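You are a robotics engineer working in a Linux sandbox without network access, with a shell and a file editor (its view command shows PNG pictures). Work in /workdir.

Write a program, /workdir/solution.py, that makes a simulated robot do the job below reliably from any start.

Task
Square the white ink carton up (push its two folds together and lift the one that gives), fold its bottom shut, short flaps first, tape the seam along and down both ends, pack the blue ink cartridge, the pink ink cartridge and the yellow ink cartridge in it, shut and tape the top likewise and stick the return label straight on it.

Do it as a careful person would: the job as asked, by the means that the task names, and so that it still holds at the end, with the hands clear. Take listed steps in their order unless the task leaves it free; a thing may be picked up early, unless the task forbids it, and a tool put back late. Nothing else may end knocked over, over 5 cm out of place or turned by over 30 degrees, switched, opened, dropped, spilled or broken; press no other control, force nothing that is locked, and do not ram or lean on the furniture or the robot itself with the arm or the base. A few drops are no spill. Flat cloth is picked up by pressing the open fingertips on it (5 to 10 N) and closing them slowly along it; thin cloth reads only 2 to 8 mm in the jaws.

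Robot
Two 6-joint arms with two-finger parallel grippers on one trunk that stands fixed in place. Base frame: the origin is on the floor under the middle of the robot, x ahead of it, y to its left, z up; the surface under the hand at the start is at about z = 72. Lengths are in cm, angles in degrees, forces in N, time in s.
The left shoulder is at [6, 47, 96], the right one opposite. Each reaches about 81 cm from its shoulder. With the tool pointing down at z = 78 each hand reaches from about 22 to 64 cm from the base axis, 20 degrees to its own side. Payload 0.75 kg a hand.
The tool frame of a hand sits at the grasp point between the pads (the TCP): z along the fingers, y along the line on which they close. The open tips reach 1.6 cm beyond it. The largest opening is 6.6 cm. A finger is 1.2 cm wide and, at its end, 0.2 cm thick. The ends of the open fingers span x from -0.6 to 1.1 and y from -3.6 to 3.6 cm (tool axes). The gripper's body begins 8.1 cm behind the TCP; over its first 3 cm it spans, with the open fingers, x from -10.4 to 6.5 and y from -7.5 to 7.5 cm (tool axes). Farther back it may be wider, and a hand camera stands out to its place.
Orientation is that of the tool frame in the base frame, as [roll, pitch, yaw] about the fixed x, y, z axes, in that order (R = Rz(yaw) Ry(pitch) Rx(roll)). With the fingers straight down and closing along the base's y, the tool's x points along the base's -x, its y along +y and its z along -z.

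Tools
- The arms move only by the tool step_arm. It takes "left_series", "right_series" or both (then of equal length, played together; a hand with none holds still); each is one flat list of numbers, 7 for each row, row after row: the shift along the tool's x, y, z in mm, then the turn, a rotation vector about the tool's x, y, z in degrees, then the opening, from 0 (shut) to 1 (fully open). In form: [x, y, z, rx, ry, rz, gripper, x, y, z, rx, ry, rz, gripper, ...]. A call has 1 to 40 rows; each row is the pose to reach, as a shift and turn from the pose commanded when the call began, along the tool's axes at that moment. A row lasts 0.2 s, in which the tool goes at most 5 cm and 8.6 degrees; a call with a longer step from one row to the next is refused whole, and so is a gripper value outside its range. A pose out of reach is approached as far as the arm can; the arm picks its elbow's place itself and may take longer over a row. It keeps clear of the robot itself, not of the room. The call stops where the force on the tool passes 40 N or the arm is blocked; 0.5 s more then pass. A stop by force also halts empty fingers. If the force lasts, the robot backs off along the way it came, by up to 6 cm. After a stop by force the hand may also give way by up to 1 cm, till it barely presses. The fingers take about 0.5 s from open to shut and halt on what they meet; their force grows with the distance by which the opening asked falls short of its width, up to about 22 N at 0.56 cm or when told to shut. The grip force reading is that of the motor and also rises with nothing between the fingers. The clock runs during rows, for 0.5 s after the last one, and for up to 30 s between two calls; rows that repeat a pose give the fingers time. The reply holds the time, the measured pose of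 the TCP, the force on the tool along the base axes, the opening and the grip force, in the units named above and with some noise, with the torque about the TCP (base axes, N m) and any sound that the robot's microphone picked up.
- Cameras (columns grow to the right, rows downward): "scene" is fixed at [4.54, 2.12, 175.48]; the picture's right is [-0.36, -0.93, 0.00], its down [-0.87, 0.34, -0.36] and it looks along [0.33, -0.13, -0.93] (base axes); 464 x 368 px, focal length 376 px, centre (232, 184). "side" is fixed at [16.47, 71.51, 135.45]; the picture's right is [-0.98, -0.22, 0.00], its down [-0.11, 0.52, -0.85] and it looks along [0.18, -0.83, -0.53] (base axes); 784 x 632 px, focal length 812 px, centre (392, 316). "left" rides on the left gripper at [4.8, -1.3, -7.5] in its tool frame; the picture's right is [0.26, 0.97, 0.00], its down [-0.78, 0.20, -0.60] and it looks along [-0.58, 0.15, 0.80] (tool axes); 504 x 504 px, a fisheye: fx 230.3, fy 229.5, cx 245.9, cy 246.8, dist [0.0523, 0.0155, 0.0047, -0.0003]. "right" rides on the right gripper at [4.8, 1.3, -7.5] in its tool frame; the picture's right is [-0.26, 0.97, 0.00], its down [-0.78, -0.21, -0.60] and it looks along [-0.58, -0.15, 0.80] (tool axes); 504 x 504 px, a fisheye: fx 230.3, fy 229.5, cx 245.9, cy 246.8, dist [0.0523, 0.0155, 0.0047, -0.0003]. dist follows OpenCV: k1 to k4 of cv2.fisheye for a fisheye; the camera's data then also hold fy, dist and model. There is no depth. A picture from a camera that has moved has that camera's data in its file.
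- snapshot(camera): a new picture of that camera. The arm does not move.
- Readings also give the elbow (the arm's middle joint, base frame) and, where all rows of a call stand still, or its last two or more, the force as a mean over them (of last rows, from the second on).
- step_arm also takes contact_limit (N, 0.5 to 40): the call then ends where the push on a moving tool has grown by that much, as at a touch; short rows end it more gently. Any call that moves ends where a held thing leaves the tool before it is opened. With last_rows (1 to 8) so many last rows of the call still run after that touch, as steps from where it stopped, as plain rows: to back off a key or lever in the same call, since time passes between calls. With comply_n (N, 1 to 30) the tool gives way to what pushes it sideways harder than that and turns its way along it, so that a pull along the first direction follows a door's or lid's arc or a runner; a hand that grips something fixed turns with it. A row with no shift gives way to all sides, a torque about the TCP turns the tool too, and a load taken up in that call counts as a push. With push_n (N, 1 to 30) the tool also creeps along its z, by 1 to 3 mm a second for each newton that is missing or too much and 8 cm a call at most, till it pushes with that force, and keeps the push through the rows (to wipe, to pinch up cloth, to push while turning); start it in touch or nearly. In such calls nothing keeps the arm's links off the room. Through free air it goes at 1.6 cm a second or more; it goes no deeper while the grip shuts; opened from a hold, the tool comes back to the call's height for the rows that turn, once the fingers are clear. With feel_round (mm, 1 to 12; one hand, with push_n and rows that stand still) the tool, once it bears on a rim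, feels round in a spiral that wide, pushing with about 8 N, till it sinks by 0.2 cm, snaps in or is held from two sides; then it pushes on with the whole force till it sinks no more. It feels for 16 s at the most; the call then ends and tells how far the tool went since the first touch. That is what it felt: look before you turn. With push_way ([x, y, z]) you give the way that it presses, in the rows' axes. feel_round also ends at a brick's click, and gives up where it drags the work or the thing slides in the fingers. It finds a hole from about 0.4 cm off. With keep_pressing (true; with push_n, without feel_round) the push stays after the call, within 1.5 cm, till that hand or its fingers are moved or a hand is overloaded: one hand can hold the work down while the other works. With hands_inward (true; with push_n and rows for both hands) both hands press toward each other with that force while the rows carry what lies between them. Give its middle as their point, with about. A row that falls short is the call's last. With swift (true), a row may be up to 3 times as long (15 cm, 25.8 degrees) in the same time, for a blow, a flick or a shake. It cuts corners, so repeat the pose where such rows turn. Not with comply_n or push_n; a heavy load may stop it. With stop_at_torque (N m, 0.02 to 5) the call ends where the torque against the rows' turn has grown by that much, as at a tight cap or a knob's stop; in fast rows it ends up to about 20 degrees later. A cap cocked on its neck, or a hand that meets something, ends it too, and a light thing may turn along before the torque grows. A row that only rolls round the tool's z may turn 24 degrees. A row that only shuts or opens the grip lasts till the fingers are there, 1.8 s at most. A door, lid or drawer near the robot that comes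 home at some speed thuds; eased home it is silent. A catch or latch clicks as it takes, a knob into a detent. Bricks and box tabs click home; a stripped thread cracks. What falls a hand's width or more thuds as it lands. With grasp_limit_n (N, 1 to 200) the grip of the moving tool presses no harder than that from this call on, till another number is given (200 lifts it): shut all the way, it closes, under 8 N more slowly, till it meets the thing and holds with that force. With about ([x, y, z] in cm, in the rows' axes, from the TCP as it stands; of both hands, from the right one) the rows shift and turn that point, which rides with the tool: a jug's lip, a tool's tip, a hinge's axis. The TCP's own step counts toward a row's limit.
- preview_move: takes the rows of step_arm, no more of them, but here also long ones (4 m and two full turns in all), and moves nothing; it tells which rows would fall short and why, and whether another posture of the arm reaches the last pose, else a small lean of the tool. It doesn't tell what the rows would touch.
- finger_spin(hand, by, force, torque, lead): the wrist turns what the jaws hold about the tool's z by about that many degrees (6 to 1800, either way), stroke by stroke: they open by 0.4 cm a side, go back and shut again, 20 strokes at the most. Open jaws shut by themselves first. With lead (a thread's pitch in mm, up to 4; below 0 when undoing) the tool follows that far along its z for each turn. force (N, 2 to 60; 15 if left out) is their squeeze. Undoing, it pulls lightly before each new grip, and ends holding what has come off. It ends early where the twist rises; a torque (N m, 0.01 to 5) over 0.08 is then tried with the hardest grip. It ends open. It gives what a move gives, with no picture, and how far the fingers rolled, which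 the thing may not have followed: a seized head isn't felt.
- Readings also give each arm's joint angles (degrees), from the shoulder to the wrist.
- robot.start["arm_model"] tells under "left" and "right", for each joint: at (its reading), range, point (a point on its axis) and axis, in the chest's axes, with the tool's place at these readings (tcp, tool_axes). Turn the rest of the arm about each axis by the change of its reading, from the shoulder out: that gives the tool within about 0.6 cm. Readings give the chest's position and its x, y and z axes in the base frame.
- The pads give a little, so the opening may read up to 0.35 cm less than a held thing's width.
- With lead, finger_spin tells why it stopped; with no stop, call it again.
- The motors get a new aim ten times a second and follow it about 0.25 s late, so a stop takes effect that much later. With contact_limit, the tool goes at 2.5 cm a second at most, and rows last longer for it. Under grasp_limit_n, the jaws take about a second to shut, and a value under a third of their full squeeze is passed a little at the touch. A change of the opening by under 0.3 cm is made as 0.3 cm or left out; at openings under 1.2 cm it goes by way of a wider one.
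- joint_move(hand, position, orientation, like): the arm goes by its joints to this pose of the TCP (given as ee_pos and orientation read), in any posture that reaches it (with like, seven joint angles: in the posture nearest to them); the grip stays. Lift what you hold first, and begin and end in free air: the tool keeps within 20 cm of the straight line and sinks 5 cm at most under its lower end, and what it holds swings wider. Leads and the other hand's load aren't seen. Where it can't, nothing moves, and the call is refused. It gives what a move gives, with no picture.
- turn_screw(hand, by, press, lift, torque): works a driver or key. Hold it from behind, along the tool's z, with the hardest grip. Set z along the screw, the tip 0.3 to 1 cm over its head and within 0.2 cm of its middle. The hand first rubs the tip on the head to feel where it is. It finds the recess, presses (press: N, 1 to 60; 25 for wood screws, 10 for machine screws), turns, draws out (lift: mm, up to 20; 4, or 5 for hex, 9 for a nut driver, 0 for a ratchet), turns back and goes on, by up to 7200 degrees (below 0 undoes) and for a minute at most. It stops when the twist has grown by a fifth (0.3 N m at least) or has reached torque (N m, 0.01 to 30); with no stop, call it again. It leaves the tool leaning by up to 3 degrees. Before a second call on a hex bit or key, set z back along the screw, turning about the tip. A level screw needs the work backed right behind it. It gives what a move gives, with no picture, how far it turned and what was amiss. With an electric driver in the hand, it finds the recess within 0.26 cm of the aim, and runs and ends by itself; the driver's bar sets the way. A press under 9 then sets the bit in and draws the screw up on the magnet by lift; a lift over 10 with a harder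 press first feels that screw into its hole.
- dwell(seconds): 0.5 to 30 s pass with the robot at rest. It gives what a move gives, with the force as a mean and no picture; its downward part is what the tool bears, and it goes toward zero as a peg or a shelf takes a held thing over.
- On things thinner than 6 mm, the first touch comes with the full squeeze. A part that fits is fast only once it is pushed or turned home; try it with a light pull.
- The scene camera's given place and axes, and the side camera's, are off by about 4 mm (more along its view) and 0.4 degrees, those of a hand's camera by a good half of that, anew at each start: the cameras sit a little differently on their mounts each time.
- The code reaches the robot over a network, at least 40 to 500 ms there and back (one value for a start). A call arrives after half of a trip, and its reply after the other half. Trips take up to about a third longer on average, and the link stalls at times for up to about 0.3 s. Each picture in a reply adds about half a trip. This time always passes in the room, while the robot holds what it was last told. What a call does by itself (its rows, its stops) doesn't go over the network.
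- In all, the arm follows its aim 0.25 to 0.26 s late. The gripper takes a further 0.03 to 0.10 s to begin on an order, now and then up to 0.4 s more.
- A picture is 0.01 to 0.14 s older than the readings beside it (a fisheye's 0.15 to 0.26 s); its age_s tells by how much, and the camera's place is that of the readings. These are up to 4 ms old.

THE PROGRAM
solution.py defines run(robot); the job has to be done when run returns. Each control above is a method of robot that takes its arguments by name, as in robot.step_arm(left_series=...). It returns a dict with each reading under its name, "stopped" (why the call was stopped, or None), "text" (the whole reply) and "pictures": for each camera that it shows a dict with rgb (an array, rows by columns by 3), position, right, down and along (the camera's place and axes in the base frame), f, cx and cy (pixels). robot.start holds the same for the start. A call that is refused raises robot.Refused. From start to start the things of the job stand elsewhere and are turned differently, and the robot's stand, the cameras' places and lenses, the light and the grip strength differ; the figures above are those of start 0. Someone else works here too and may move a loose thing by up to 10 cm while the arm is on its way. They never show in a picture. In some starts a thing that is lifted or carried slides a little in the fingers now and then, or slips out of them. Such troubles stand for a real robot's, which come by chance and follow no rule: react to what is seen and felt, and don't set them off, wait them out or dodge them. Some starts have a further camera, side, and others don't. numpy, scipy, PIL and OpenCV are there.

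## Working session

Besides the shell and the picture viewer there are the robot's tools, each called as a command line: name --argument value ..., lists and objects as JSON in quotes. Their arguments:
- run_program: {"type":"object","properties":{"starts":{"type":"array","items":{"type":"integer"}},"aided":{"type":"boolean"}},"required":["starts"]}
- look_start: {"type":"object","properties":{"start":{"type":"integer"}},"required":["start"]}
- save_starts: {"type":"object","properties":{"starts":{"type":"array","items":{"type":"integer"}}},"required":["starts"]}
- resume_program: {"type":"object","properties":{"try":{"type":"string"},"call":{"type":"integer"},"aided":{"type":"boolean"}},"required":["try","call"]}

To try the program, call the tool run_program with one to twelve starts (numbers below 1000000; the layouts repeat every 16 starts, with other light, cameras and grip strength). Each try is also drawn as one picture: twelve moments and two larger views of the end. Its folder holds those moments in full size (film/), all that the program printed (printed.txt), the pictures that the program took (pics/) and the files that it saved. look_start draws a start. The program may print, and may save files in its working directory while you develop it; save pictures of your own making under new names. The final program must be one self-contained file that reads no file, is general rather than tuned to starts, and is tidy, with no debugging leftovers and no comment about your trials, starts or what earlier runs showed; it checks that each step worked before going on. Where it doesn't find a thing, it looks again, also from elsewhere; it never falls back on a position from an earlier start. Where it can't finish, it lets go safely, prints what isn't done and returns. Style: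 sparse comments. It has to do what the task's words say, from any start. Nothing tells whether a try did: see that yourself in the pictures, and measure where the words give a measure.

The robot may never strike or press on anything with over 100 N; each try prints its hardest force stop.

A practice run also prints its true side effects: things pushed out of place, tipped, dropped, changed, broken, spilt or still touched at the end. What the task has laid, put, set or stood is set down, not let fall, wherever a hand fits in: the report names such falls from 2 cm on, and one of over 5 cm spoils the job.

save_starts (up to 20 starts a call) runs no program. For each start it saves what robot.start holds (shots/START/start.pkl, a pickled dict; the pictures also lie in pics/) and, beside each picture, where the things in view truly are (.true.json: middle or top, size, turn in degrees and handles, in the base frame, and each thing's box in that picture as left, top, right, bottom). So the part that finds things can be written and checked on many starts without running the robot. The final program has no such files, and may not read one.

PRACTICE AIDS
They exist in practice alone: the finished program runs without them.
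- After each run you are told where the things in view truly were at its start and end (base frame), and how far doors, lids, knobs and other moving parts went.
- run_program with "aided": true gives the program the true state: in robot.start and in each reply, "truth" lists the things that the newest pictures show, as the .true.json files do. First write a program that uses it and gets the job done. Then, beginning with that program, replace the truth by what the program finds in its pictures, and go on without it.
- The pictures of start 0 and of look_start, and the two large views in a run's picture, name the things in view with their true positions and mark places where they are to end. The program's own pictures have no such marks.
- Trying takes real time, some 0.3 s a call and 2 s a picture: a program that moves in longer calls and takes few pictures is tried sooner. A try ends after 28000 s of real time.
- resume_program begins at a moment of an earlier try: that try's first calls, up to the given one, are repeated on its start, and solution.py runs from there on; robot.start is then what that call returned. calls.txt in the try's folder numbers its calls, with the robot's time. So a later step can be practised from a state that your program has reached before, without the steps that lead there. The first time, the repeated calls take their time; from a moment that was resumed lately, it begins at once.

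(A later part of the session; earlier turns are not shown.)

```bash
cd /workdir; cat dev/job.py | head -620
```

```text
def on_flap(hinge, angle, radius, off=0.35, along=0.):
    return apply(hinge, rot(Y, -angle) @ [off, along, radius])


def both(function):
    return {hand: function(hand) for hand in HANDS}


def series(stages):
    return both(lambda hand: [stage[hand] for stage in stages])


def clear_way(rig, flat):
    """Frames through which the flat carton can slide to where the hands can open it."""
    rim, finger = apply(inverse(flat.frame), box_points(flat.box(), 2)), box_points(span([-5, -32, 3], [-0.5, -26, 5]), 2)
    lack = lambda frame, points, room: max(0, room - min(clearance(apply(frame, points), box) for box in rig.boxes('carton')))
    frames = lambda x, y, yaw, first: [flat.frame, shifted(flat.frame, first * Y), placed(x, y, TABLE, yaw)]

    def dislike(x, y, yaw, first):
        A, B, C = frames(x, y, yaw, first)
        crowded = 3 * max(lack(blend(B, C, s), rim, 1.5) for s in np.linspace(0.15, 1, 6)) + lack(C, rim, 2.5) + lack(C, finger, 1)
        return crowded + (3 * abs(x - CLEAR[0]) + abs(y - CLEAR[1]) / 2 + abs(yaw - CLEAR[2]) / 3 + abs(first) / 2) / 4

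    return frames(*min(itertools.product((48, 48.5, 49, 49.5), range(0, 11), range(-9, 7, 3), (0, 2, -2)), key=lambda place: dislike(*place)))


def draw(rig, flat, way):
    """Slides the flat carton with a hand pressing on either end."""

    def path(hand, y, height):
        def pressing(*orientation):
            tool = lambda frame, z: frame @ tip_pose([-1, y, height + z], toward(*orientation))
            return {hand: [tool(way[0], 9), *[tool(frame, 0) for frame in way], tool(way[-1], 9)]}

        return pressing(*choose(rig, itertools.product(range(0, 360, 20), (5, 14), (0, 180)), pressing, rig.room('carton'), 0.5)[0])[hand]

    paths = {'left': path('left', 8, 0.8), 'right': path('right', -22.5, 1.1)}
    to = lambda *numbers: both(lambda hand: [paths[hand][k] for k in numbers])
    approach(rig, flat, 0.5, **paths)
    rig.go(**to(1), speed=1.2, hold=0)
    rig.go(**to(1), push=both(lambda hand: -5 * Z), hold=1)
    rig.go(**to(2, 3), speed=0.8, turn=2, hold=2)
    trace(rig, 'drawn')
    rig.go(**to(3), push=both(lambda hand: 0 * Z), hold=0)
    rig.go(**to(4), hold=0)
    rig.things['carton'] = Flat(*way[-1][:2, 3], heading(way[-1][:3, 0]))


def squeeze(rig, flat):
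    """Pins the lower layer by its flap's jutting edge, pushes the right fold toward the left one and lifts it with a finger's pad."""
    level, shove = (0.72, 0.5, 0.95)[rig.count['squeezes'] % 3], 0.7

    def lifter(lean, roll):
        places = [(2, 1.3, 12, 20), (2, 1.3, 2, 20), (2, 1.3, 0, 20), (2, -0.1, 0, 20), (10, -0.2, 0, 22), (24, -0.3, 0, 25), (45, -0.3, -0.4, 28),
                  (70, 0, -0.9, 28), (95, 0, -1.2, 28), (40, 3, 8, 25)]
        return {'right': [flat.frame @ tip_pose(flat.rise(skew) + [shove - 3.5, -11.1 - out, up - 0.65], rot(Y, -lean) @ toward(90, tilt, roll),
                                                TIP - 3.3 * sin(roll) * Y) for skew, out, up, tilt in places]}

    def pin(*orientation):
        places = [(-1, 10), (-1, 2.5), (-1, level), (shove, level), (shove + 0.4, 0.45), (-1, 10)]
        return {'left': [flat.frame @ tip_pose([x - LENGTH, -0.5, z], toward(*orientation)) for x, z in places]}

    option, cost = choose(rig, itertools.product((0, 10, 20), (90, -90)), lifter, rig.room('carton'), 1, dislike=lambda lean, roll: lean / 50)
    right = lifter(*option)['right']
    boxes = [*rig.room('carton'), span([shove - LENGTH, -12, 0], [LENGTH, 13, 16], flat.frame), *hand_boxes(right[3]), *hand_boxes(right[8])]
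    option, more = choose(rig, itertools.product(range(-20, 11, 5), (44, 45, 46, 47), (90, -90)), pin, boxes, spared=3, margin=1,
                          dislike=lambda azimuth, tilt, roll: abs(azimuth) / 50)
    left = pin(*option)['left']
    if max(cost, more) > 1.6 and max(np.divide(gap(flat.frame, (way := clear_way(rig, flat))[-1]), [1, 4])) > 1:
        return draw(rig, flat, way)
    rig.swing(left=left, right=right, grip={'left': 0, 'right': 1})
    confirm(rig, flat)
    rig.count['squeezes'] += 1
    rig.go(left=left[1], right=right[1], speed=1.5)
    rig.learn(*HANDS)
    rig.go(left=left[2:4], speed=0.5, hold=0)
    rig.go(left=left[4], speed=0.1, push={'left': -10 * Z}, hold=1)
    trace(rig, 'pinned', 'side scene left')
    rig.go(right=right[2:4], speed=0.5, hold=0)
    rig.go(right=right[3], push={'right': 3 * flat.frame[:3, 1]}, hold=1)
    trace(rig, 'touch')
    rig.go(right=right[4:6], speed=0.5, hold=0)
    trace(rig, 'a24', 'side scene')
    rig.go(right=right[6:9], push={'right': flat.frame[:3, 1]}, speed=0.8, hold=8)
    trace(rig, 'a95', 'side scene')
    rig.go(right=[right[7], right[6], right[9]], push={'right': 0 * Z}, speed=1.2, hold=0)
    rig.go(left=left[5], push={'left': 0 * Z}, speed=1.5, hold=0)
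    rig.things['carton'] = flat.at([*flat.numbers[:3], 38])


def stand(rig, flat):
    """Tips the half open carton over its far end by its upper flap, lifts it and stands it on that end."""
    depth, edge = 3, flat.frame @ pose(LENGTH * X)
    pinch = flat.rise() * [0, 0.5, 1] + [depth - 2 * LENGTH, 0, -0.15]
    tipped = lambda pitch: apply(edge, rot(Y, pitch) @ pinch)

    def stages(slant, dip, roll, turn):
        tool = lambda p, pitch, frame=edge: tip_pose(p, frame[:3, :3] @ rot(Y, pitch) @ toward(slant, 90, roll))
        end = placed(SPOT[0], -6, TABLE + 2 * LENGTH - depth, turn)
        outside, down = tipped(0) - (depth + 0.5) * edge[:3, 0], apply(end, [5.3, 0, 0.3])
        return {'right': [tool(outside + 9 * Z, dip), tool(outside + 0.5 * Z, dip), tool(tipped(0), dip), tool(tipped(0.6 * dip), dip), tool(tipped(dip + 2), dip),
                          tool(tipped(dip) * [1, 1, 0] - 2 * X + (down[2] + 1) * Z, dip + 12),
                          tool((tipped(dip) + down) / 2 * [1, 1, 0] - X + (down[2] + 5) * Z, 62, blend(edge, end, 0.5)),
                          tool(down + 4 * Z, 90, end), tool(down, 90, end), tool(down + 6 * Z, 90, end)]}

    option, _ = choose(rig, itertools.product(range(0, 36, 5), (18, 22, 26, 30), (90, -90), range(-20, 21, 10)), stages, rig.room('carton'), 0.9,
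                       dislike=lambda slant, dip, roll, turn: (slant / 40)**4 + dip / 50 + abs(turn) / 50)
    path = stages(*option)['right']
    approach(rig, flat, 0.9, right=path)
    rig.go(right=path[1:3], speed=1, hold=1)
    trace(rig, 'astride', 'side scene')
    rig.go(right=path[3], speed=0.6, grip={'right': 0.3}, ease=True, hold=0)
    rig.go(right=path[4], speed=0.6, grip={'right': 0}, ease=True)
    trace(rig, 'pinched', 'side scene')
    rig.go(right=path[5:8], speed=1.5, turn=4)
    rig.learn('right')
    trace(rig, 'hang', 'side scene')
    rig.go(right=path[8], speed=0.5, hold=1)
    trace(rig, 'down')
    rig.jaws(right=0.4)
    rig.go(right=path[9], hold=0)
    rig.things['carton'] = Carton('down', SPOT[0], -6, 90 + option[3], 45)


def bite(diagonal, skew):
    """Half a corner's angle, and how far from it the fingertips bear: a sharp one would jam if taken deep."""
    half = (skew if diagonal > 0 else 180 - skew) / 2
    return half, np.interp(half, [27, 45], [1.4, 3.3])


def corner_opening(diagonal, skew):
    half, reach = bite(diagonal, skew)
    return reach * sin(half) / 3.3


def corner_grips(frame, diagonal, skew, depth, tilt, slant=0, roll=0, back=0.):
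    """Both hands with their open jaws astride opposite upright edges, so far below the frame."""
    half, reach = bite(diagonal, skew)
    edge = placed(*HALF[0] * X + diagonal * HALF[1] * rot(Z, skew) @ X - depth * Z, diagonal * half)
    point = [CARD / 2 / sin(half) - reach * cos(half) * cos(slant), reach * sin(half)**2 / cos(half) * sin(slant), 0]
    grip = edge @ tip_pose(point + (back + 0.55 * cos(tilt)) * rot(Z, slant) @ X, toward(180 + slant, tilt, roll))
    return both(lambda hand: frame @ FACING[hand] @ grip)


def diagonal_heading(diagonal, skew=90):
    return heading(HALF[0] * X + diagonal * HALF[1] * rot(Z, skew) @ X)


def overbend(rig, carton):
    """Pushes two upright edges toward each other, past square, so that the walls spring back to square."""
    diagonal = 1 if carton.skew < 100 else -1
    angle = 55 if diagonal < 0 else 138 + 4 * (carton.skew > 70)
    skews = [*np.linspace(carton.skew, angle, 5), (angle + 90) / 2, 90 - 4 * diagonal]
    line = placed(*carton.frame[:3, 3], carton.yaw + diagonal_heading(diagonal, carton.skew))
    end = placed(*SPOT + [-1, 1], line[2, 3], np.clip(heading(line[:3, 0]) % 360, 68, 116))

    def stages(tilt, slant):
        def grips(skew, part, back=0):
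            frame = blend(line, end, min(1, part / 4)) @ pose(R=rot(Z, -diagonal_heading(diagonal, skew)))
            return corner_grips(frame, diagonal, skew, 4.5, tilt, slant, back=back)

        return series([grips(carton.skew, 0, 6), *map(grips, skews, range(7)), grips(skews[-1], 7, 5)])

    option, cost = choose(rig, itertools.product((45, 55, 65, 75), range(-30, 31, 10)), stages, rig.room('carton'), 0.8,
                          dislike=lambda tilt, slant: abs(slant) / 20 + (tilt < 50))
    if cost > 6:
        return carry(rig, carton, [*SPOT, 95 - diagonal_heading(diagonal, carton.skew)])
    path = stages(*option)
    opening = lambda skew, more=0.: both(lambda hand: min(1, corner_opening(diagonal, skew) + more))
    approach(rig, carton, opening(carton.skew, 0.4)['left'], **path)
    rig.go(**both(lambda hand: path[hand][1]), speed=1, hold=1)
    rig.learn(*HANDS)
    rig.jaws(**opening(carton.skew, 0.03), wait=1)
    trace(rig, 'astride')
    for k, skew in enumerate(skews[1:], 2):
        went = rig.go(**both(lambda hand: path[hand][k]), grip=opening(skew), ease=True, speed=0.6, turn=3, hold=18 * (k == 5))
        trace(rig, 'skew%d' % skew, '')
        if not went:
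            break
    rig.jaws(left=1, right=1, wait=1)
    rig.go(**both(lambda hand: path[hand][-1]), hold=0)
    rig.things['carton'] = carton.at([*end[:2, 3], heading(end[:3, 0]) - diagonal_heading(diagonal), 90])


def squared(carton):
    return 78 < carton.skew < 103


def square_up(rig):
    carton = find(rig, rig.things['carton'], Flat(*SPOT, 0, 35))
    if isinstance(carton, Carton):
        return squared(carton) or overbend(rig, carton)
    return stand(rig, carton) if carton.skew > 24 else squeeze(rig, carton)


def flip(rig, carton):
    """Turns the carton over about a diagonal, clamped between both hands."""
    depth, line = 4.75, carton.yaw + diagonal_heading(-1, carton.skew)
    start = carton.frame @ pose(-depth * Z)

    def frames(x, y, sense, way):
        turned = lambda part, z: pose([x, y, z], rot(rot(Z, way) @ X, 180 * sense * part) @ rot(Z, way - line) @ start[:3, :3])
        return [turned(0, start[2, 3]), *[turned(part, np.interp(part, [0, 0.6, 1], [90.5, 91.5, 80])) for part in np.linspace(0, 1, 9)], turned(1, 77.3)]

    def stages(tilt, *place):
        tilts = [tilt, *(90 + (tilt - 90) * np.cos(np.linspace(0, math.pi, 9))), 180 - tilt]
        grips = lambda frame, tilt, back=0: corner_grips(frame, -1, carton.skew, 0, tilt, roll=180, back=back)
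        way = frames(*place)
        return series([grips(start, tilt, 6), grips(start, tilt), *map(grips, way, tilts), grips(way[-1], tilts[-1], 4)])

    option, _ = choose(rig, itertools.product((55, 62, 70), (40, 43), (-7, -4, -1), (1, -1), (80, 90, 100)), stages, rig.room('carton'), 0.7,
                       dislike=lambda tilt, x, y, sense, way: (70 - tilt) / 30 + abs(y + 4) / 20 + (100 - way) / 100)
    path = stages(*option)
    part = lambda first, last: both(lambda hand: path[hand][first:last])
    clamp = lambda way, force: {'left': -force * rot(Z, way) @ X, 'right': force * rot(Z, way) @ X}
    approach(rig, carton, 0.7, **path)
    rig.go(**part(1, 2), speed=1, hold=0)
    rig.go(**part(1, 2), push=clamp(line, 10), hold=1)
    rig.go(**part(2, 3), push=clamp(option[-1], 11), speed=1.2, turn=3, hold=1)
    trace(rig, 'clamped')
    rig.go(**part(3, 4), speed=1, hold=1)
    trace(rig, 'up', 'side scene')
    rig.go(**part(4, 12), speed=1.5, turn=5, hold=1)
    trace(rig, 'over', 'side scene')
    rig.go(**part(12, 13), speed=0.6, hold=1)
    trace(rig, 'down')
    rig.go(**part(12, 13), push=clamp(0, 0), hold=1)
    rig.go(**part(13, 14), speed=1.5, hold=0)
    end = frames(*option[1:])[-1]
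    rig.things['carton'] = Carton('up', *end[:2, 3], heading(end[:3, 0]), 180 - carton.skew)


def turn_over(rig):
    carton = find(rig, rig.things['carton'], Carton('down', *SPOT, 120, 90, 90, 90, 90, 90))
    return carton.way == 'up' or flip(rig, carton)


def astray(carton, place=WORKING, slack=1.):
    return np.linalg.norm(carton.middle - place[:2]) > 2 * slack or abs(carton.yaw - place[2]) > 6 * slack


def carry(rig, carton, place):
    """Lifts the open carton by a long flap and sets it down at a place; sliding would skew it."""

    def plan(hand):
        def stages(side, along, lean, roll, turn):
            pinch = inverse(carton.frame) @ carton.hinge(HANDS[side], 'long') @ tip_pose([0, along, FLAP - 3], toward(90, lean, roll))
            tool = lambda s, z: placed(*carton.middle + s * (place[:2] - carton.middle), carton.frame[2, 3] + z, carton.yaw + s * turn) @ pinch
            return {hand: [tool(0, 6), tool(0, 0), *[tool(s, 2) for s in np.linspace(0, 1, 6)], tool(1, 0), tool(1, 5)]}

        turns = wrap(place[2] - carton.yaw, 180) * np.array([1, 0.5])
        option, cost = choose(rig, itertools.product((0, 1), (0, -3, 3), range(-24, 25, 8), (0, 180), [*turns, turns[0] - 180 * np.sign(turns[0])]), stages,
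                              rig.room('carton'), 0.7, dislike=lambda side, along, lean, roll, turn: abs(along) / 10 + abs(lean) / 80 + 2 * (turn == turns[1] != 0))
        return cost, hand, stages(*option)[hand], option[-1]

    _, hand, path, turn = min(map(plan, HANDS))
    approach(rig, carton, 0.7, **{hand: path})
    rig.go(**{hand: path[1]}, speed=1.2, hold=1)
    rig.jaws(**{hand: 0})
    rig.go(**{hand: path[2:-2]}, speed=1.2, turn=4, hold=1)
    trace(rig, 'carried', '')
    rig.go(**{hand: path[-2]}, speed=0.5, hold=1)
    rig.jaws(**{hand: 0.4})
    rig.go(**{hand: path[-1]}, hold=0)
    rig.things['carton'] = carton.at([*place[:2], carton.yaw + turn])


def steer(rig, carton, place=WORKING):
    """Turns and slides the carton toward a place by its edges."""
    turn = place[2] - carton.yaw

    def stages(diagonal, part, tilt, slant):
        end = carton.at([*place[:2], carton.yaw + part * turn]).frame
        grips = lambda frame, back=0: corner_grips(frame, diagonal, carton.skew, 2.5, tilt, slant, back=back)
        return series([grips(carton.frame, 4), *[grips(blend(carton.frame, end, s)) for s in np.linspace(0, 1, 4)], grips(end, 4)])

    tilts = (60, 70) if min(carton.bent.values()) < -20 else (40, 50, 60)
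    option, _ = choose(rig, itertools.product((1, -1), np.linspace(0, 1, 21), tilts, (0, -20, 20)), stages, rig.room('carton'), 0.7,
                       dislike=lambda diagonal, part, tilt, slant: abs(turn) * (1 - part) / 5 + abs(slant) / 80)
< truncated lines 282-298 >
... _ = choose(rig, [o for o in ORIENTATIONS if allowed(toward(*o)[:, 2])], along, boxes, spared=spared,
                       dislike=lambda azimuth, tilt, roll: tilt / 200)
    return list(along(*option)[hand])


def splay(rig, carton, kind):
    """Bends a pair of flaps outward to make room for the hand."""
    angle = {'long': 75, 'short': 90}[kind]

    def path(hand):
        points = [on_flap(carton.hinge(hand, kind), a, 6, -0.4) for a in np.linspace(35, -angle, 5)]
        boxes = [*rig.room('carton'), carton.beyond(hand, kind), carton.box(flaps=False), *carton.flaps(OTHER[kind])]
        return fingertip(rig, hand, [points[0] + 5 * Z, *points, points[-1] + 4 * Z, points[-1] + 10 * Z], boxes, lambda z: z[2] < -0.85)

    paths = both(path)
    approach(rig, carton, 0, **paths)
    rig.go(**both(lambda hand: paths[hand][1:-2]), speed=1.2)
    rig.wait(6)
    rig.go(**both(lambda hand: paths[hand][-2:]), speed=1.5)
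    carton.bend(**{kind: -0.5 * angle})
    trace(rig, 'splayed')


def pinch(rig, carton, kind, hands):
    """Holds the empty carton by upright flaps, lest it slide; held at both ends it is square."""

    def path(hand):
        def stages(along, lean, roll):
            return {hand: [carton.hinge(hand, kind) @ tip_pose([0, along, FLAP + z], toward(90, lean, roll)) for z in (2.5, -3)]}

        option, _ = choose(rig, itertools.product((0, -2, 2), range(-32, 33, 8), (0, 180)), stages,
                           [*rig.room('carton'), *carton.flaps(OTHER[kind]), carton.beyond(hand, kind)], 0.8,
                           dislike=lambda along, lean, roll: abs(along) / 10 + abs(lean) / 80)
        return stages(*option)[hand]

    paths = {hand: path(hand) for hand in hands}
    approach(rig, carton, 0.8, **paths)
    rig.go(**{hand: paths[hand][1] for hand in hands}, speed=1.2, hold=1)
    rig.jaws(**{hand: 0 for hand in hands})
    trace(rig, 'pinched')


def let_go(rig, hand):
    rig.jaws(**{hand: 0.5}, wait=2)
    rig.go(**{hand: shifted(rig.arms[hand].goal, 5 * Z)}, hold=0)


def fold(rig, carton, kind, hands, angle):
    """Pushes flaps over with the fingertips, which stay on them."""

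    def path(hand):
        hinge, start = carton.hinge(hand, kind), min(0, carton.bent[hand, kind])
        along = (3.2 if hand == 'left' else -3.2) * (len(hands) - 1)
        arc = zip(np.linspace(start - 10, angle, 6), np.linspace(6, 5 + 0.6 * (kind == 'long'), 6))
        points = [on_flap(hinge, a, r, along=along) for a, r in ((start - 30, 11), (start - 25, 8), *arc)]
        boxes = [*rig.room('carton'), *([carton.box(flaps=False)] if kind == 'long' else carton.walls() + carton.flaps('long'))]
        boxes += [carton.beyond(hand, kind)] if len(hands) > 1 else hand_boxes(rig.arms[OTHER[hand]].goal)
        return fingertip(rig, hand, points, boxes, lambda z: z @ hinge[:3, 0] < (0.47 if start < -20 else 0.2) * z[2])

    paths = {hand: path(hand) for hand in hands}
    rig.swing(**paths, grip={hand: 0 for hand in hands})
    rig.learn(*hands)
    if len(hands) > 1:
        confirm(rig, carton)
    rig.go(**{hand: paths[hand][1:5] for hand in hands}, speed=1.2, hold=0)
    trace(rig, 'half', '')
    rig.go(**{hand: paths[hand][5:] for hand in hands}, speed=1.2)
    trace(rig, 'folded', 'side scene')
    carton.bent.update({(hand, kind): 50 for hand in hands})


def withdraw(rig, carton, kind, hands):
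    """Lets folded flaps come up gently."""
    path = lambda hand: [tip_pose(on_flap(carton.hinge(hand, kind), a, r), rig.arms[hand].goal[:3, :3]) for a, r in ((60, 6), (35, 7.5), (20, 11))]
    rig.go(**{hand: path(hand) for hand in hands}, push={hand: 0 * Z for hand in hands}, speed=1.5, hold=0)


def crease(rig, carton, hand):
    """Pinches a folded short flap against its wall, so that it stays down; gives the hand's way out."""
    hinge = carton.hinge(hand, 'short')

    def stages(azimuth, tilt, along):
        places = ((2.2, 9, 10), (2.2, -2.7, 0), (0.5, -2.7, 0), (1.1, -1, 0), (1.1, 9.5, 10))
        return {hand: [hinge @ tip_pose([-inside, along, z], toward(azimuth, tilt + more)) for inside, z, more in places]}

    options = itertools.product([side + turn for side in (90, -90) for turn in (-20, -10, 0, 10, 20)], (0, 8, 16), (-2, -1, 0, 1, 2))
    option, _ = choose(rig, options, stages, [*rig.room('carton'), *carton.flaps('long'), *hand_boxes(rig.arms[OTHER[hand]].goal)], 1,
                       dislike=lambda azimuth, tilt, along: abs(abs(azimuth) - 90) / 100 + abs(along) / 20)
    above, astride, shut, loose, clear = stages(*option)[hand]
    withdraw(rig, carton, 'short', [hand])
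    rig.swing(**{hand: [above, astride, shut]}, grip={hand: 1})
    rig.learn(hand)
    rig.go(**{hand: astride}, speed=1.2, push={hand: -4 * Z}, hold=1)
    rig.go(**{hand: shut}, speed=0.3, grip={hand: 0.26}, ease=True)
    trace(rig, 'creased', 'side scene')
    rig.wait(5)
    rig.go(**{hand: loose}, speed=0.8, grip={hand: 0.45}, push={hand: 0 * Z}, hold=1)
    carton.bent[hand, 'short'] = 95
    return {hand: clear}


def shut_short(rig, carton):
    """Folds and creases the bottom's short flaps in turn, while the other hand backs the carton."""
    if carton.bent['left', 'short'] < 20:
        pinch(rig, carton, 'short', HANDS)
        let_go(rig, 'left')
    fold(rig, carton, 'short', ['left'], 102)
    away = crease(rig, carton, 'left')
    let_go(rig, 'right')
    fold(rig, carton, 'short', ['right'], 102)
    rig.go(**away, **crease(rig, carton, 'right'), hold=0)
    trace(rig, 'sprung')


def shut(rig, carton):
    """Folds the long flaps. The cartridges bar creasing the top's right short flap, so it is held down till a long one traps it."""
    if carton.way == 'up':
        fold(rig, carton, 'short', HANDS, 104)
        rig.go(**crease(rig, carton, 'left'), hold=0)
        rig.save('creased')
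    else:
        pinch(rig, carton, 'long', ['right'])
    fold(rig, carton, 'long', ['left'], 92)
    rig.go(left=rig.left.goal, push={'left': -15 * Z}, hold=1)
    trace(rig, 'pressed')
    if carton.way == 'down':
        rig.jaws(right=0.5, wait=2)
    rig.go(right=shifted(rig.right.goal, (99 - rig.right.tip[2]).clip(0, 10) * Z), hold=0)
    fold(rig, carton, 'long', ['right'], 95)
    rig.wait(6)
    withdraw(rig, carton, 'long', HANDS)
    carton.bend(short=88, long=52)
    trace(rig, 'shut', 'side scene')


def close(rig):
    carton = find(rig, rig.things['carton'])
    if min(carton.bent.values()) > 35:
        return True
    creased = min(carton.bent[hand, 'short'] for hand in HANDS) > 80
    if carton.way == 'down' and max(carton.bent.values()) < 20 and not squared(carton):
        return overbend(rig, carton)
    if astray(carton, FOLDING, 1.3):
        return (carry if carton.way == 'down' else steer)(rig, carton, FOLDING)
    rig.things['carton'] = carton = carton.at([*carton.numbers[:3], 90])
    return shut(rig, carton) if creased or carton.way == 'up' else shut_short(rig, carton)


def release(rig, opening):
    arm = rig.right
    rig.held, arm.load, arm.cargo, arm.point = None, 0, NOTHING, TIP
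    rig.jaws(right=opening, options={'grasp_limit_n': 200})


def check_hold(rig, width):
    if abs(rig.right.opening - width) > 0.9:
        lost = rig.held
        release(rig, 0.8)
        raise Again(f'the {lost} is not in the hand')


def put_back(rig):
    """Lays what the right hand holds where it belongs."""
    rig.swing(right=rig.way_back)
    rig.go(right=rig.way_back[1:-1], speed=1)
    release(rig, 0.8)
    rig.go(right=rig.way_back[-1], speed=2, hold=1)


def pack(rig, carton, cartridge, slot):
    """Stands a cartridge across the carton, clear of the left short flap's swing."""
    arm = rig.right
    place = carton.frame @ pose([slot, 0, (0.35 if abs(slot) < 2.2 else 0.8) + CARTRIDGE[2] - RIM['up']])

    def stages(side, tilt, lean, shift, turned):
        grip = tip_pose([0, shift, 0.6], toward(side, tilt))
        pick, put = cartridge.frame @ pose(R=rot(Y, lean)) @ grip, place @ pose(R=rot(Z, turned)) @ grip
        return {'right': [shifted(pick, 9 * Z), pick, shifted(put, 17 * Z), put]}

    option, _ = choose(rig, itertools.product((90, -90), range(-15, 21, 5), (0, -8, 8), (0, -1, 1), (0, 180)), stages,
                       rig.room('carton', cartridge.name, *packed(rig)) + carton.cover(), 0.65, spared=0, margin=1,
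                       dislike=lambda side, tilt, lean, shift, turned: abs(tilt) / 100 + abs(lean) / 20 + abs(shift) / 5)
    over, pick, above, put = path = stages(*option)['right']
    approach(rig, cartridge, 0.8, 'right', right=path)
    rig.go(right=pick, speed=1.2)
    rig.jaws(right=0, options={'grasp_limit_n': 14})
    rig.held, rig.way_back, arm.cargo = cartridge.name, [over, pick, over], apply(inverse(pick), box_points(cartridge.box(), 3))
    trace(rig, 'gripped')
    rig.go(right=over, speed=1.5)
    check_hold(rig, 2.9)
    rig.swing(right=[above, put])
    rig.go(right=shifted(put, 7 * Z), speed=2)
    rig.learn('right')
    check_hold(rig, 2.9)
    rig.go(right=put, speed=1)
    trace(rig, 'put', 'scene side')
    rig.things[rig.held] = cartridge.at([*place[:2, 3], carton.yaw])
    release(rig, 0.56)
    rig.go(right=above, speed=2)


def packed(rig):
    inside = lambda thing: (np.abs(apply(inverse(rig.things['carton'].frame), thing.frame[:3, 3])[:2]) < HALF).all()
    return [name for name in CARTRIDGES if inside(rig.things[name])]


def fill(rig):
    carton = find(rig, rig.things['carton'])
    left_out = [rig.things[name] for name in CARTRIDGES if name not in packed(rig)]
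    upright = [kind for kind in ('long', 'short') if max(carton.bent[hand, kind] for hand in HANDS) > -20]
    if not left_out:
        return all([rig.things.pop(name) for name in CARTRIDGES])
    if astray(carton, FOLDING, 1 if len(upright) == 2 else 2.5):
        return steer(rig, carton, FOLDING)
    if upright:
        return splay(rig, carton, upright[0])
    cartridge = min(left_out, key=lambda thing: thing.numbers[0])
    return pack(rig, carton, cartridge if cartridge.view is carton.view else find(rig, cartridge), 6 - 4 * len(left_out))


GUN_GRIP = pose([-19, 3.3, -0.9], np.diag([1., -1, -1]))
GUN_BODY = span([-16.3, -1.2, -2.9], [1.2, 11.3, 2.9])


def gun_path(rig, gun):
    """From lying to hanging: the head stays down while the handle, rising, tips in the jaws."""

    def stages(yaw, back):
        grip = gun.frame @ GUN_GRIP @ pose(R=rot(Z, yaw))
        rise = lambda angle: shifted(grip, 19 * sin(angle) * Z + (19 - back) * (1 - cos(angle)) * gun.frame[:3, 0])
        inward = unit((SHOULDER['right'] - grip[:3, 3]) * [1, 1, 0])
        return {'right': [grip @ pose(-10 * Z), *map(rise, (0, 23, 46)), shifted(rise(46), 9 * Z + back / 3 * inward)]}

    option, _ = choose(rig, itertools.product(range(-10, 11, 2), (0, 10, 20)), stages, rig.room('gun'), 0.7,
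                       dislike=lambda yaw, back: abs(yaw) / 10 + back / 100)
    return stages(*option)['right']


def take_gun(rig, gun):
    arm, path = rig.right, gun_path(rig, gun)
    approach(rig, gun, 0.8, 'right', right=path)
    rig.go(right=path[1], speed=1.2)
    rig.jaws(right=0, options={'grasp_limit_n': 12})
    rig.held, rig.way_back = 'gun', gun_path(rig, rig.home)[::-1]
    check_hold(rig, 2.2)
    arm.load, arm.load_at = 2.5, TIP
    rig.go(right=path[2:4], speed=1.2, hold=1)
    rig.jaws(right=0, wait=1, options={'grasp_limit_n': 200})
    arm.load, arm.load_at = 5, np.array([5, -1.5, 4])
    rig.go(right=path[4], speed=1.2)


class Seam:
    """Leads the gun's roller: x along the seam from the right end, z above the shut flaps."""

    def __init__(self, rig, frame):
        self.rig, self.frame = rig, frame
        self.look(46, 34, 20)

    def look(self, *droops):
        arm = self.rig.right
        check_hold(self.rig, 2.2)
        self.hold, self.droop = see_held_gun(self.rig, *droops)
        arm.point, arm.load_at, arm.cargo = self.hold[:3, 3], apply(self.hold, [-12, 5, 0]), apply(self.hold, box_points(GUN_BODY, 3))
        self.at, goal = (apply(inverse(self.frame) @ tool, arm.point) for tool in (arm.at, arm.goal))
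        self.lag = goal - self.at

    def pose(self, place, lean):
        return self.frame @ pose(place, rot(Y, lean) @ np.column_stack([-Z, -X, Y])) @ inverse(self.hold)

    def roll(self, x, z, lean, push=0 * Z, via=(), sideways=9.):
        """Goes one step with the gun as it now sits in the jaws; tells whether tape was heard to run."""
        goal = np.array([x, self.at[1] - np.clip(self.at[1], -sideways, sideways), z])
        pressed = push.any() & (np.arange(3) == np.abs(push).argmax())
        lead = np.where(pressed, self.at - goal, self.lag).clip(-1, 1)
        way = [self.pose(lead + [x, 0, z], lean) for x, z, lean in via] + [self.pose(lead + goal, lean)]
        self.rig.go(right=way, push={'right': self.frame[:3, :3] @ push}, speed=0.6, hold=2)
        self.look(self.droop)
        seam_report(self, (x, z, lean), push)
        return self.rig.heard('rip') > 0

    def hover(self, x, z, lean, via=()):
        for _ in range(3):
            self.roll(x, z, lean, via=via)
            if np.linalg.norm(self.at - [x, 0, z]) < 0.45:
                break
            via = ()

    def lay(self, places, way, force):
        """Rolls through some places, pressing one way; where no tape is heard to run, it goes back and presses harder."""
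        places, k, heard = np.array(places), 0, 0
        for more in (0, 1.2, 2.4, 3.6):
            self.roll(*places[k], (force + more) * way, sideways=0)
            for k in range(k + 1, len(places)):
                if self.roll(*places[k], (force + more) * way + np.cross(way, Y), sideways=0.6 + 0.4 * abs(way[2])):
                    heard = k
                elif np.abs(places[k] - places[heard])[:2].max() > 4:
                    break
            else:
                return
            k = heard
            self.hover(*places[k] - 0.7 * way[[0, 2, 1]])
        raise Again('the tape does not run')


def tape(rig, carton, gun):
    """The left hand holds the flaps down, first astride the seam and then beside it, while the right one runs the gun."""
    top, end = shifted(carton.frame, 0.52 * Z), HALF[0] + CARD / 2 + ROLLER
    astride = lambda z: top @ tip_pose([5, 0, z], toward(180, 40))
    beside = lambda z: top @ tip_pose([4, -5.6, z], toward(123, 40, -90))
    along = [(x, ROLLER, np.interp(x, [-7, 10], [5, 28])) for x in np.linspace(-10.6, 10.4, 8)]
    down = np.linspace(-1, -5.3, 4)
    approach(rig, carton, 1, left=[astride(9), astride(0)])
    rig.go(left=astride(0.2), speed=1, hold=1)
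    rig.go(left=astride(0.2), push={'left': -14 * Z}, hold=1)
    trace(rig, 'held', 'side scene')
    take_gun(rig, gun)
    rig.save('gun')
    seam = Seam(rig, top)
    rig.swing(right=[seam.pose([x, 0, z], lean) for x, z, lean in ((-end - 3, 6, -15), (-end, -5, -30), along[3], (end, -5, 54))], speed=2.5)
    rig.learn('right')
    seam.look(seam.droop)
    seam.hover(-end - 0.6, down[-1], -30)
```

```bash
cd /workdir; sed -n 278,302p dev/job.py; echo ......; sed -n 600,769p dev/job.py
```

```text
    tilts = (60, 70) if min(carton.bent.values()) < -20 else (40, 50, 60)
    option, _ = choose(rig, itertools.product((1, -1), np.linspace(0, 1, 21), tilts, (0, -20, 20)), stages, rig.room('carton'), 0.7,
                       dislike=lambda diagonal, part, tilt, slant: abs(turn) * (1 - part) / 5 + abs(slant) / 80)
    path = stages(*option)
    approach(rig, carton, corner_opening(option[0], carton.skew), **path)
    rig.go(**both(lambda hand: path[hand][1]), speed=1, hold=1)
    rig.go(**both(lambda hand: path[hand][2:-1]), speed=1.2, turn=3, hold=1)
    trace(rig, 'steered', '')
    rig.go(**both(lambda hand: path[hand][-1]), grip=both(lambda hand: 1), hold=1)
    rig.things['carton'] = carton.at([*place[:2], carton.yaw + option[1] * turn])


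def fingertip(rig, hand, points, boxes, allowed, spared=2.4):
    """Poses that lead shut fingertips along some points."""
    shifts = np.array([pose(point) for point in points])

    def along(*orientation):
        return {hand: shifts @ tip_pose([0, 0, 0], toward(*orientation))}

    option, _ = choose(rig, [o for o in ORIENTATIONS if allowed(toward(*o)[:, 2])], along, boxes, spared=spared,
                       dislike=lambda azimuth, tilt, roll: tilt / 200)
    return list(along(*option)[hand])


......
        raise Again('the tape does not run')


def tape(rig, carton, gun):
    """The left hand holds the flaps down, first astride the seam and then beside it, while the right one runs the gun."""
    top, end = shifted(carton.frame, 0.52 * Z), HALF[0] + CARD / 2 + ROLLER
    astride = lambda z: top @ tip_pose([5, 0, z], toward(180, 40))
    beside = lambda z: top @ tip_pose([4, -5.6, z], toward(123, 40, -90))
    along = [(x, ROLLER, np.interp(x, [-7, 10], [5, 28])) for x in np.linspace(-10.6, 10.4, 8)]
    down = np.linspace(-1, -5.3, 4)
    approach(rig, carton, 1, left=[astride(9), astride(0)])
    rig.go(left=astride(0.2), speed=1, hold=1)
    rig.go(left=astride(0.2), push={'left': -14 * Z}, hold=1)
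    trace(rig, 'held', 'side scene')
    take_gun(rig, gun)
    rig.save('gun')
    seam = Seam(rig, top)
    rig.swing(right=[seam.pose([x, 0, z], lean) for x, z, lean in ((-end - 3, 6, -15), (-end, -5, -30), along[3], (end, -5, 54))], speed=2.5)
    rig.learn('right')
    seam.look(seam.droop)
    seam.hover(-end - 0.6, down[-1], -30)
    seam.lay([(-end, z, -30) for z in down[::-1]], X, 5)
    trace(rig, 'leg', 'side scene')
    seam.hover(along[0][0], 1.9, 5, via=[(-end - 0.6, -0.4, -30), (-end - 0.3, 2, -15)])
    seam.lay(along[:3], -Z, 6.5)
    carton.bend(short=90, long=90)
    rig.go(left=astride(4), push={'left': 0 * Z}, hold=0)
    rig.go(left=[beside(3), beside(0.2)], grip={'left': 0}, ease=True, speed=1.5, hold=1)
    rig.go(left=beside(0.2), push={'left': -14 * Z}, hold=1)
    rig.save('beside')
    seam.lay(along[2:], -Z, 6.5)
    seam.hover(end + 0.7, down[0], 54, via=[(10.8, 1.9, 32), (end + 0.6, 1, 54)])
    seam.lay([(end, z, 54) for z in down], -X, 5)
    trace(rig, 'leg', 'side scene')
    for lean in (46, 38, 30, 22):
        seam.roll(end, seam.at[2], lean, -4 * X, sideways=0)
        if rig.heard('snap'):
            break
    rig.go(right=[seam.pose([end + 3, 0, -5], 40), seam.pose([end + 3.5, 0, 6], 40)], push={'right': 0 * Z}, speed=1.5, hold=1)
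    rig.go(left=beside(9), push={'left': 0 * Z}, hold=1)
    trace(rig, 'taped', 'side scene')
    rig.count['strips', carton.way] += 1
    put_back(rig)
    rig.things['gun'] = rig.home


def bare(carton, xs, ys):
    """How much of some places on the shut carton shows no tape."""
    places = apply(carton.frame, np.dstack(np.meshgrid(xs, ys, 0.52)))
    return carton.view.camera.sample(places, carton.view.pale).mean()


def seal(rig):
    carton = find(rig, rig.things['carton'])
    print('  bare', bare(carton, np.linspace(-10, 10, 21), [-0.8, 0.8]))
    if rig.count['strips', carton.way] and bare(carton, np.linspace(-10, 10, 21), [-0.8, 0.8]) < 0.4:
        return True
    gun = rig.things['gun']
    return steer(rig, carton) if astray(carton) else tape(rig, carton, gun if gun.view is carton.view else find(rig, gun))


HANGING = 10.3


def stick(rig, carton, label):
    """Peels the label off by its free end, lands the other end first and lays it down from there."""
    place = carton.frame @ placed(0, -2.8, 0.52, 180)

    def picking(roll, dip):
        pinch = label.frame @ tip_pose([1.1 - LABEL[0], 0, 0], toward(0, 90 - dip, roll))
        raised = shifted(pinch, label.frame[:3, :3] @ [-3, 0, 9])
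        return {'left': [shifted(pinch, -4 * label.frame[:3, 0]), pinch, pinch @ pose(-2 * Z), raised, shifted(raised, 7 * Z),
                         laying(roll, 38, 7), laying(roll, 7)]}

    def laying(roll, angle, above=0.):
        return place @ tip_pose([LABEL[0] - HANGING * cos(angle), 0, HANGING * sin(angle) + above], toward(0, 65, roll))

    (roll, dip), _ = choose(rig, itertools.product((90, -90), (15, 20, 25, 30, 35)), picking, rig.room('label', 'carton'), 0.4,
                            dislike=lambda roll, dip: abs(dip - 22) / 50)
    path = picking(roll, dip)['left']
    approach(rig, label, 0.45, left=path)
    rig.go(left=path[1], speed=1, hold=1)
    rig.jaws(left=0)
    trace(rig, 'pinched', 'side scene')
    rig.go(left=path[2:5], speed=1, hold=0)
    rig.go(left=path[5], speed=2, hold=0)
    rig.go(left=laying(roll, 38, 2), speed=1)
    rig.learn('left')
    trace(rig, 'over', 'side scene')
    rig.go(left=[laying(roll, 38, -0.6), *[laying(roll, angle) for angle in (28, 20, 12)]], speed=0.5, hold=1)
    trace(rig, 'laid', 'side scene')

    def pressing(tilt, turn):
        return {'right': [place @ tip_pose([x, 0, z], toward(180, tilt, turn)) for x, z in ((5, 6), (5, 0), (-5, 0))]}

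    option, _ = choose(rig, itertools.product((10, 20, 30, 40), (0, 180)), pressing, rig.room('carton'), 0.6)
    over = lambda x, z: place @ tip_pose([x, 0, z], toward(180, *option))

    def dab(x):
        rig.go(right=[over(x, 1.2), over(x, 0)], push={'right': 0 * Z}, speed=0.8, hold=0)
        rig.go(right=over(x, 0), push={'right': -6 * Z}, hold=1)

    rig.swing(right=pressing(*option)['right'], grip={'right': 0.65})
    rig.learn('right')
    for x in (5, 3.5, 2, 0.5):
        dab(x)
        if x > 1:
            rig.go(right=over(x, 1.2), push={'right': 0 * Z}, hold=0)
    rig.go(left=laying(roll, 7), speed=0.6, hold=0)
    rig.jaws(left=0.25)
    rig.go(left=shifted(laying(roll, 7), place[:3, :3] @ [-3, 0, 0.8]), speed=0.5, hold=0)
    rig.go(left=shifted(laying(roll, 7), place[:3, :3] @ [-10, 0, 7]), speed=1.5, hold=0)
    trace(rig, 'let go', 'side scene')
    for x in (0.5, -1, -2.4, -3.8, -5.1):
        if x < 0:
            dab(x)
        rig.go(right=over(x, 1.2), push={'right': 0 * Z}, hold=0)
    rig.go(right=over(-5, 9), hold=0)
    trace(rig, 'labelled', 'side scene')


def label_it(rig):
    carton, label = find(rig, rig.things['carton']), rig.things['label']
    print('  bare', bare(carton, np.linspace(-4, 4, 9), [-1, 0]))
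    if bare(carton, np.linspace(-4, 4, 9), [-1, 0]) > 0.7 and label.view is not carton.view:
        return True
    return steer(rig, carton) if astray(carton, slack=2) else stick(rig, carton, label if label.view is carton.view else find(rig, label))


def recover(rig):
    """Puts back what is in the hand, eases off and rises."""
    if rig.held:
        rise = np.clip(100 - apply(rig.right.at, rig.right.point)[2], 0, 14)
        rig.go(right=rig.right.aim, push={'right': 0 * Z}, hold=0)
        rig.go(right=shifted(rig.right.goal, rise * Z), speed=1.5)
        put_back(rig)
    rig.go(**both(lambda hand: rig.arms[hand].aim), push=both(lambda hand: 0 * Z), grip=both(lambda hand: max(rig.arms[hand].grip, 0.3)))
    rig.go(**both(lambda hand: shifted(rig.arms[hand].goal, np.clip(100 - rig.arms[hand].tip[2], 0, 6) * Z)), hold=0)


def persist(rig, step, rounds):
    """Each round of a step begins with a look, and either finds the step done or takes it further."""
    for _ in range(rounds):
        try:
            if step(rig):
                return
        except Again as why:
            print(f'Again: {why}.')
            with contextlib.suppress(Again):
                recover(rig)
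        rig.save('round')
    raise Failed('it does not work out')


STEPS = [('find the things', survey, 1), ('square the carton up', square_up, 14), ('fold its bottom shut', close, 9), ('tape its bottom', seal, 7),
         ('turn it over', turn_over, 5), ('pack the cartridges', fill, 16), ('fold its top shut', close, 7), ('tape its top', seal, 7),
         ('stick the label on', label_it, 6)]


def run(robot):
    rig, left_to_do = Rig(robot), list(STEPS)
    try:
        while left_to_do:
            persist(rig, *left_to_do[0][1:])
            left_to_do.pop(0)
    except (Failed, robot.Refused) as why:
        print(f'Stopped, since {why}. Not done: ' + '; '.join(name for name, _, _ in left_to_do) + '.')
        with contextlib.suppress(Again, robot.Refused):
            recover(rig)
            rig.swing(**PARKED)
```

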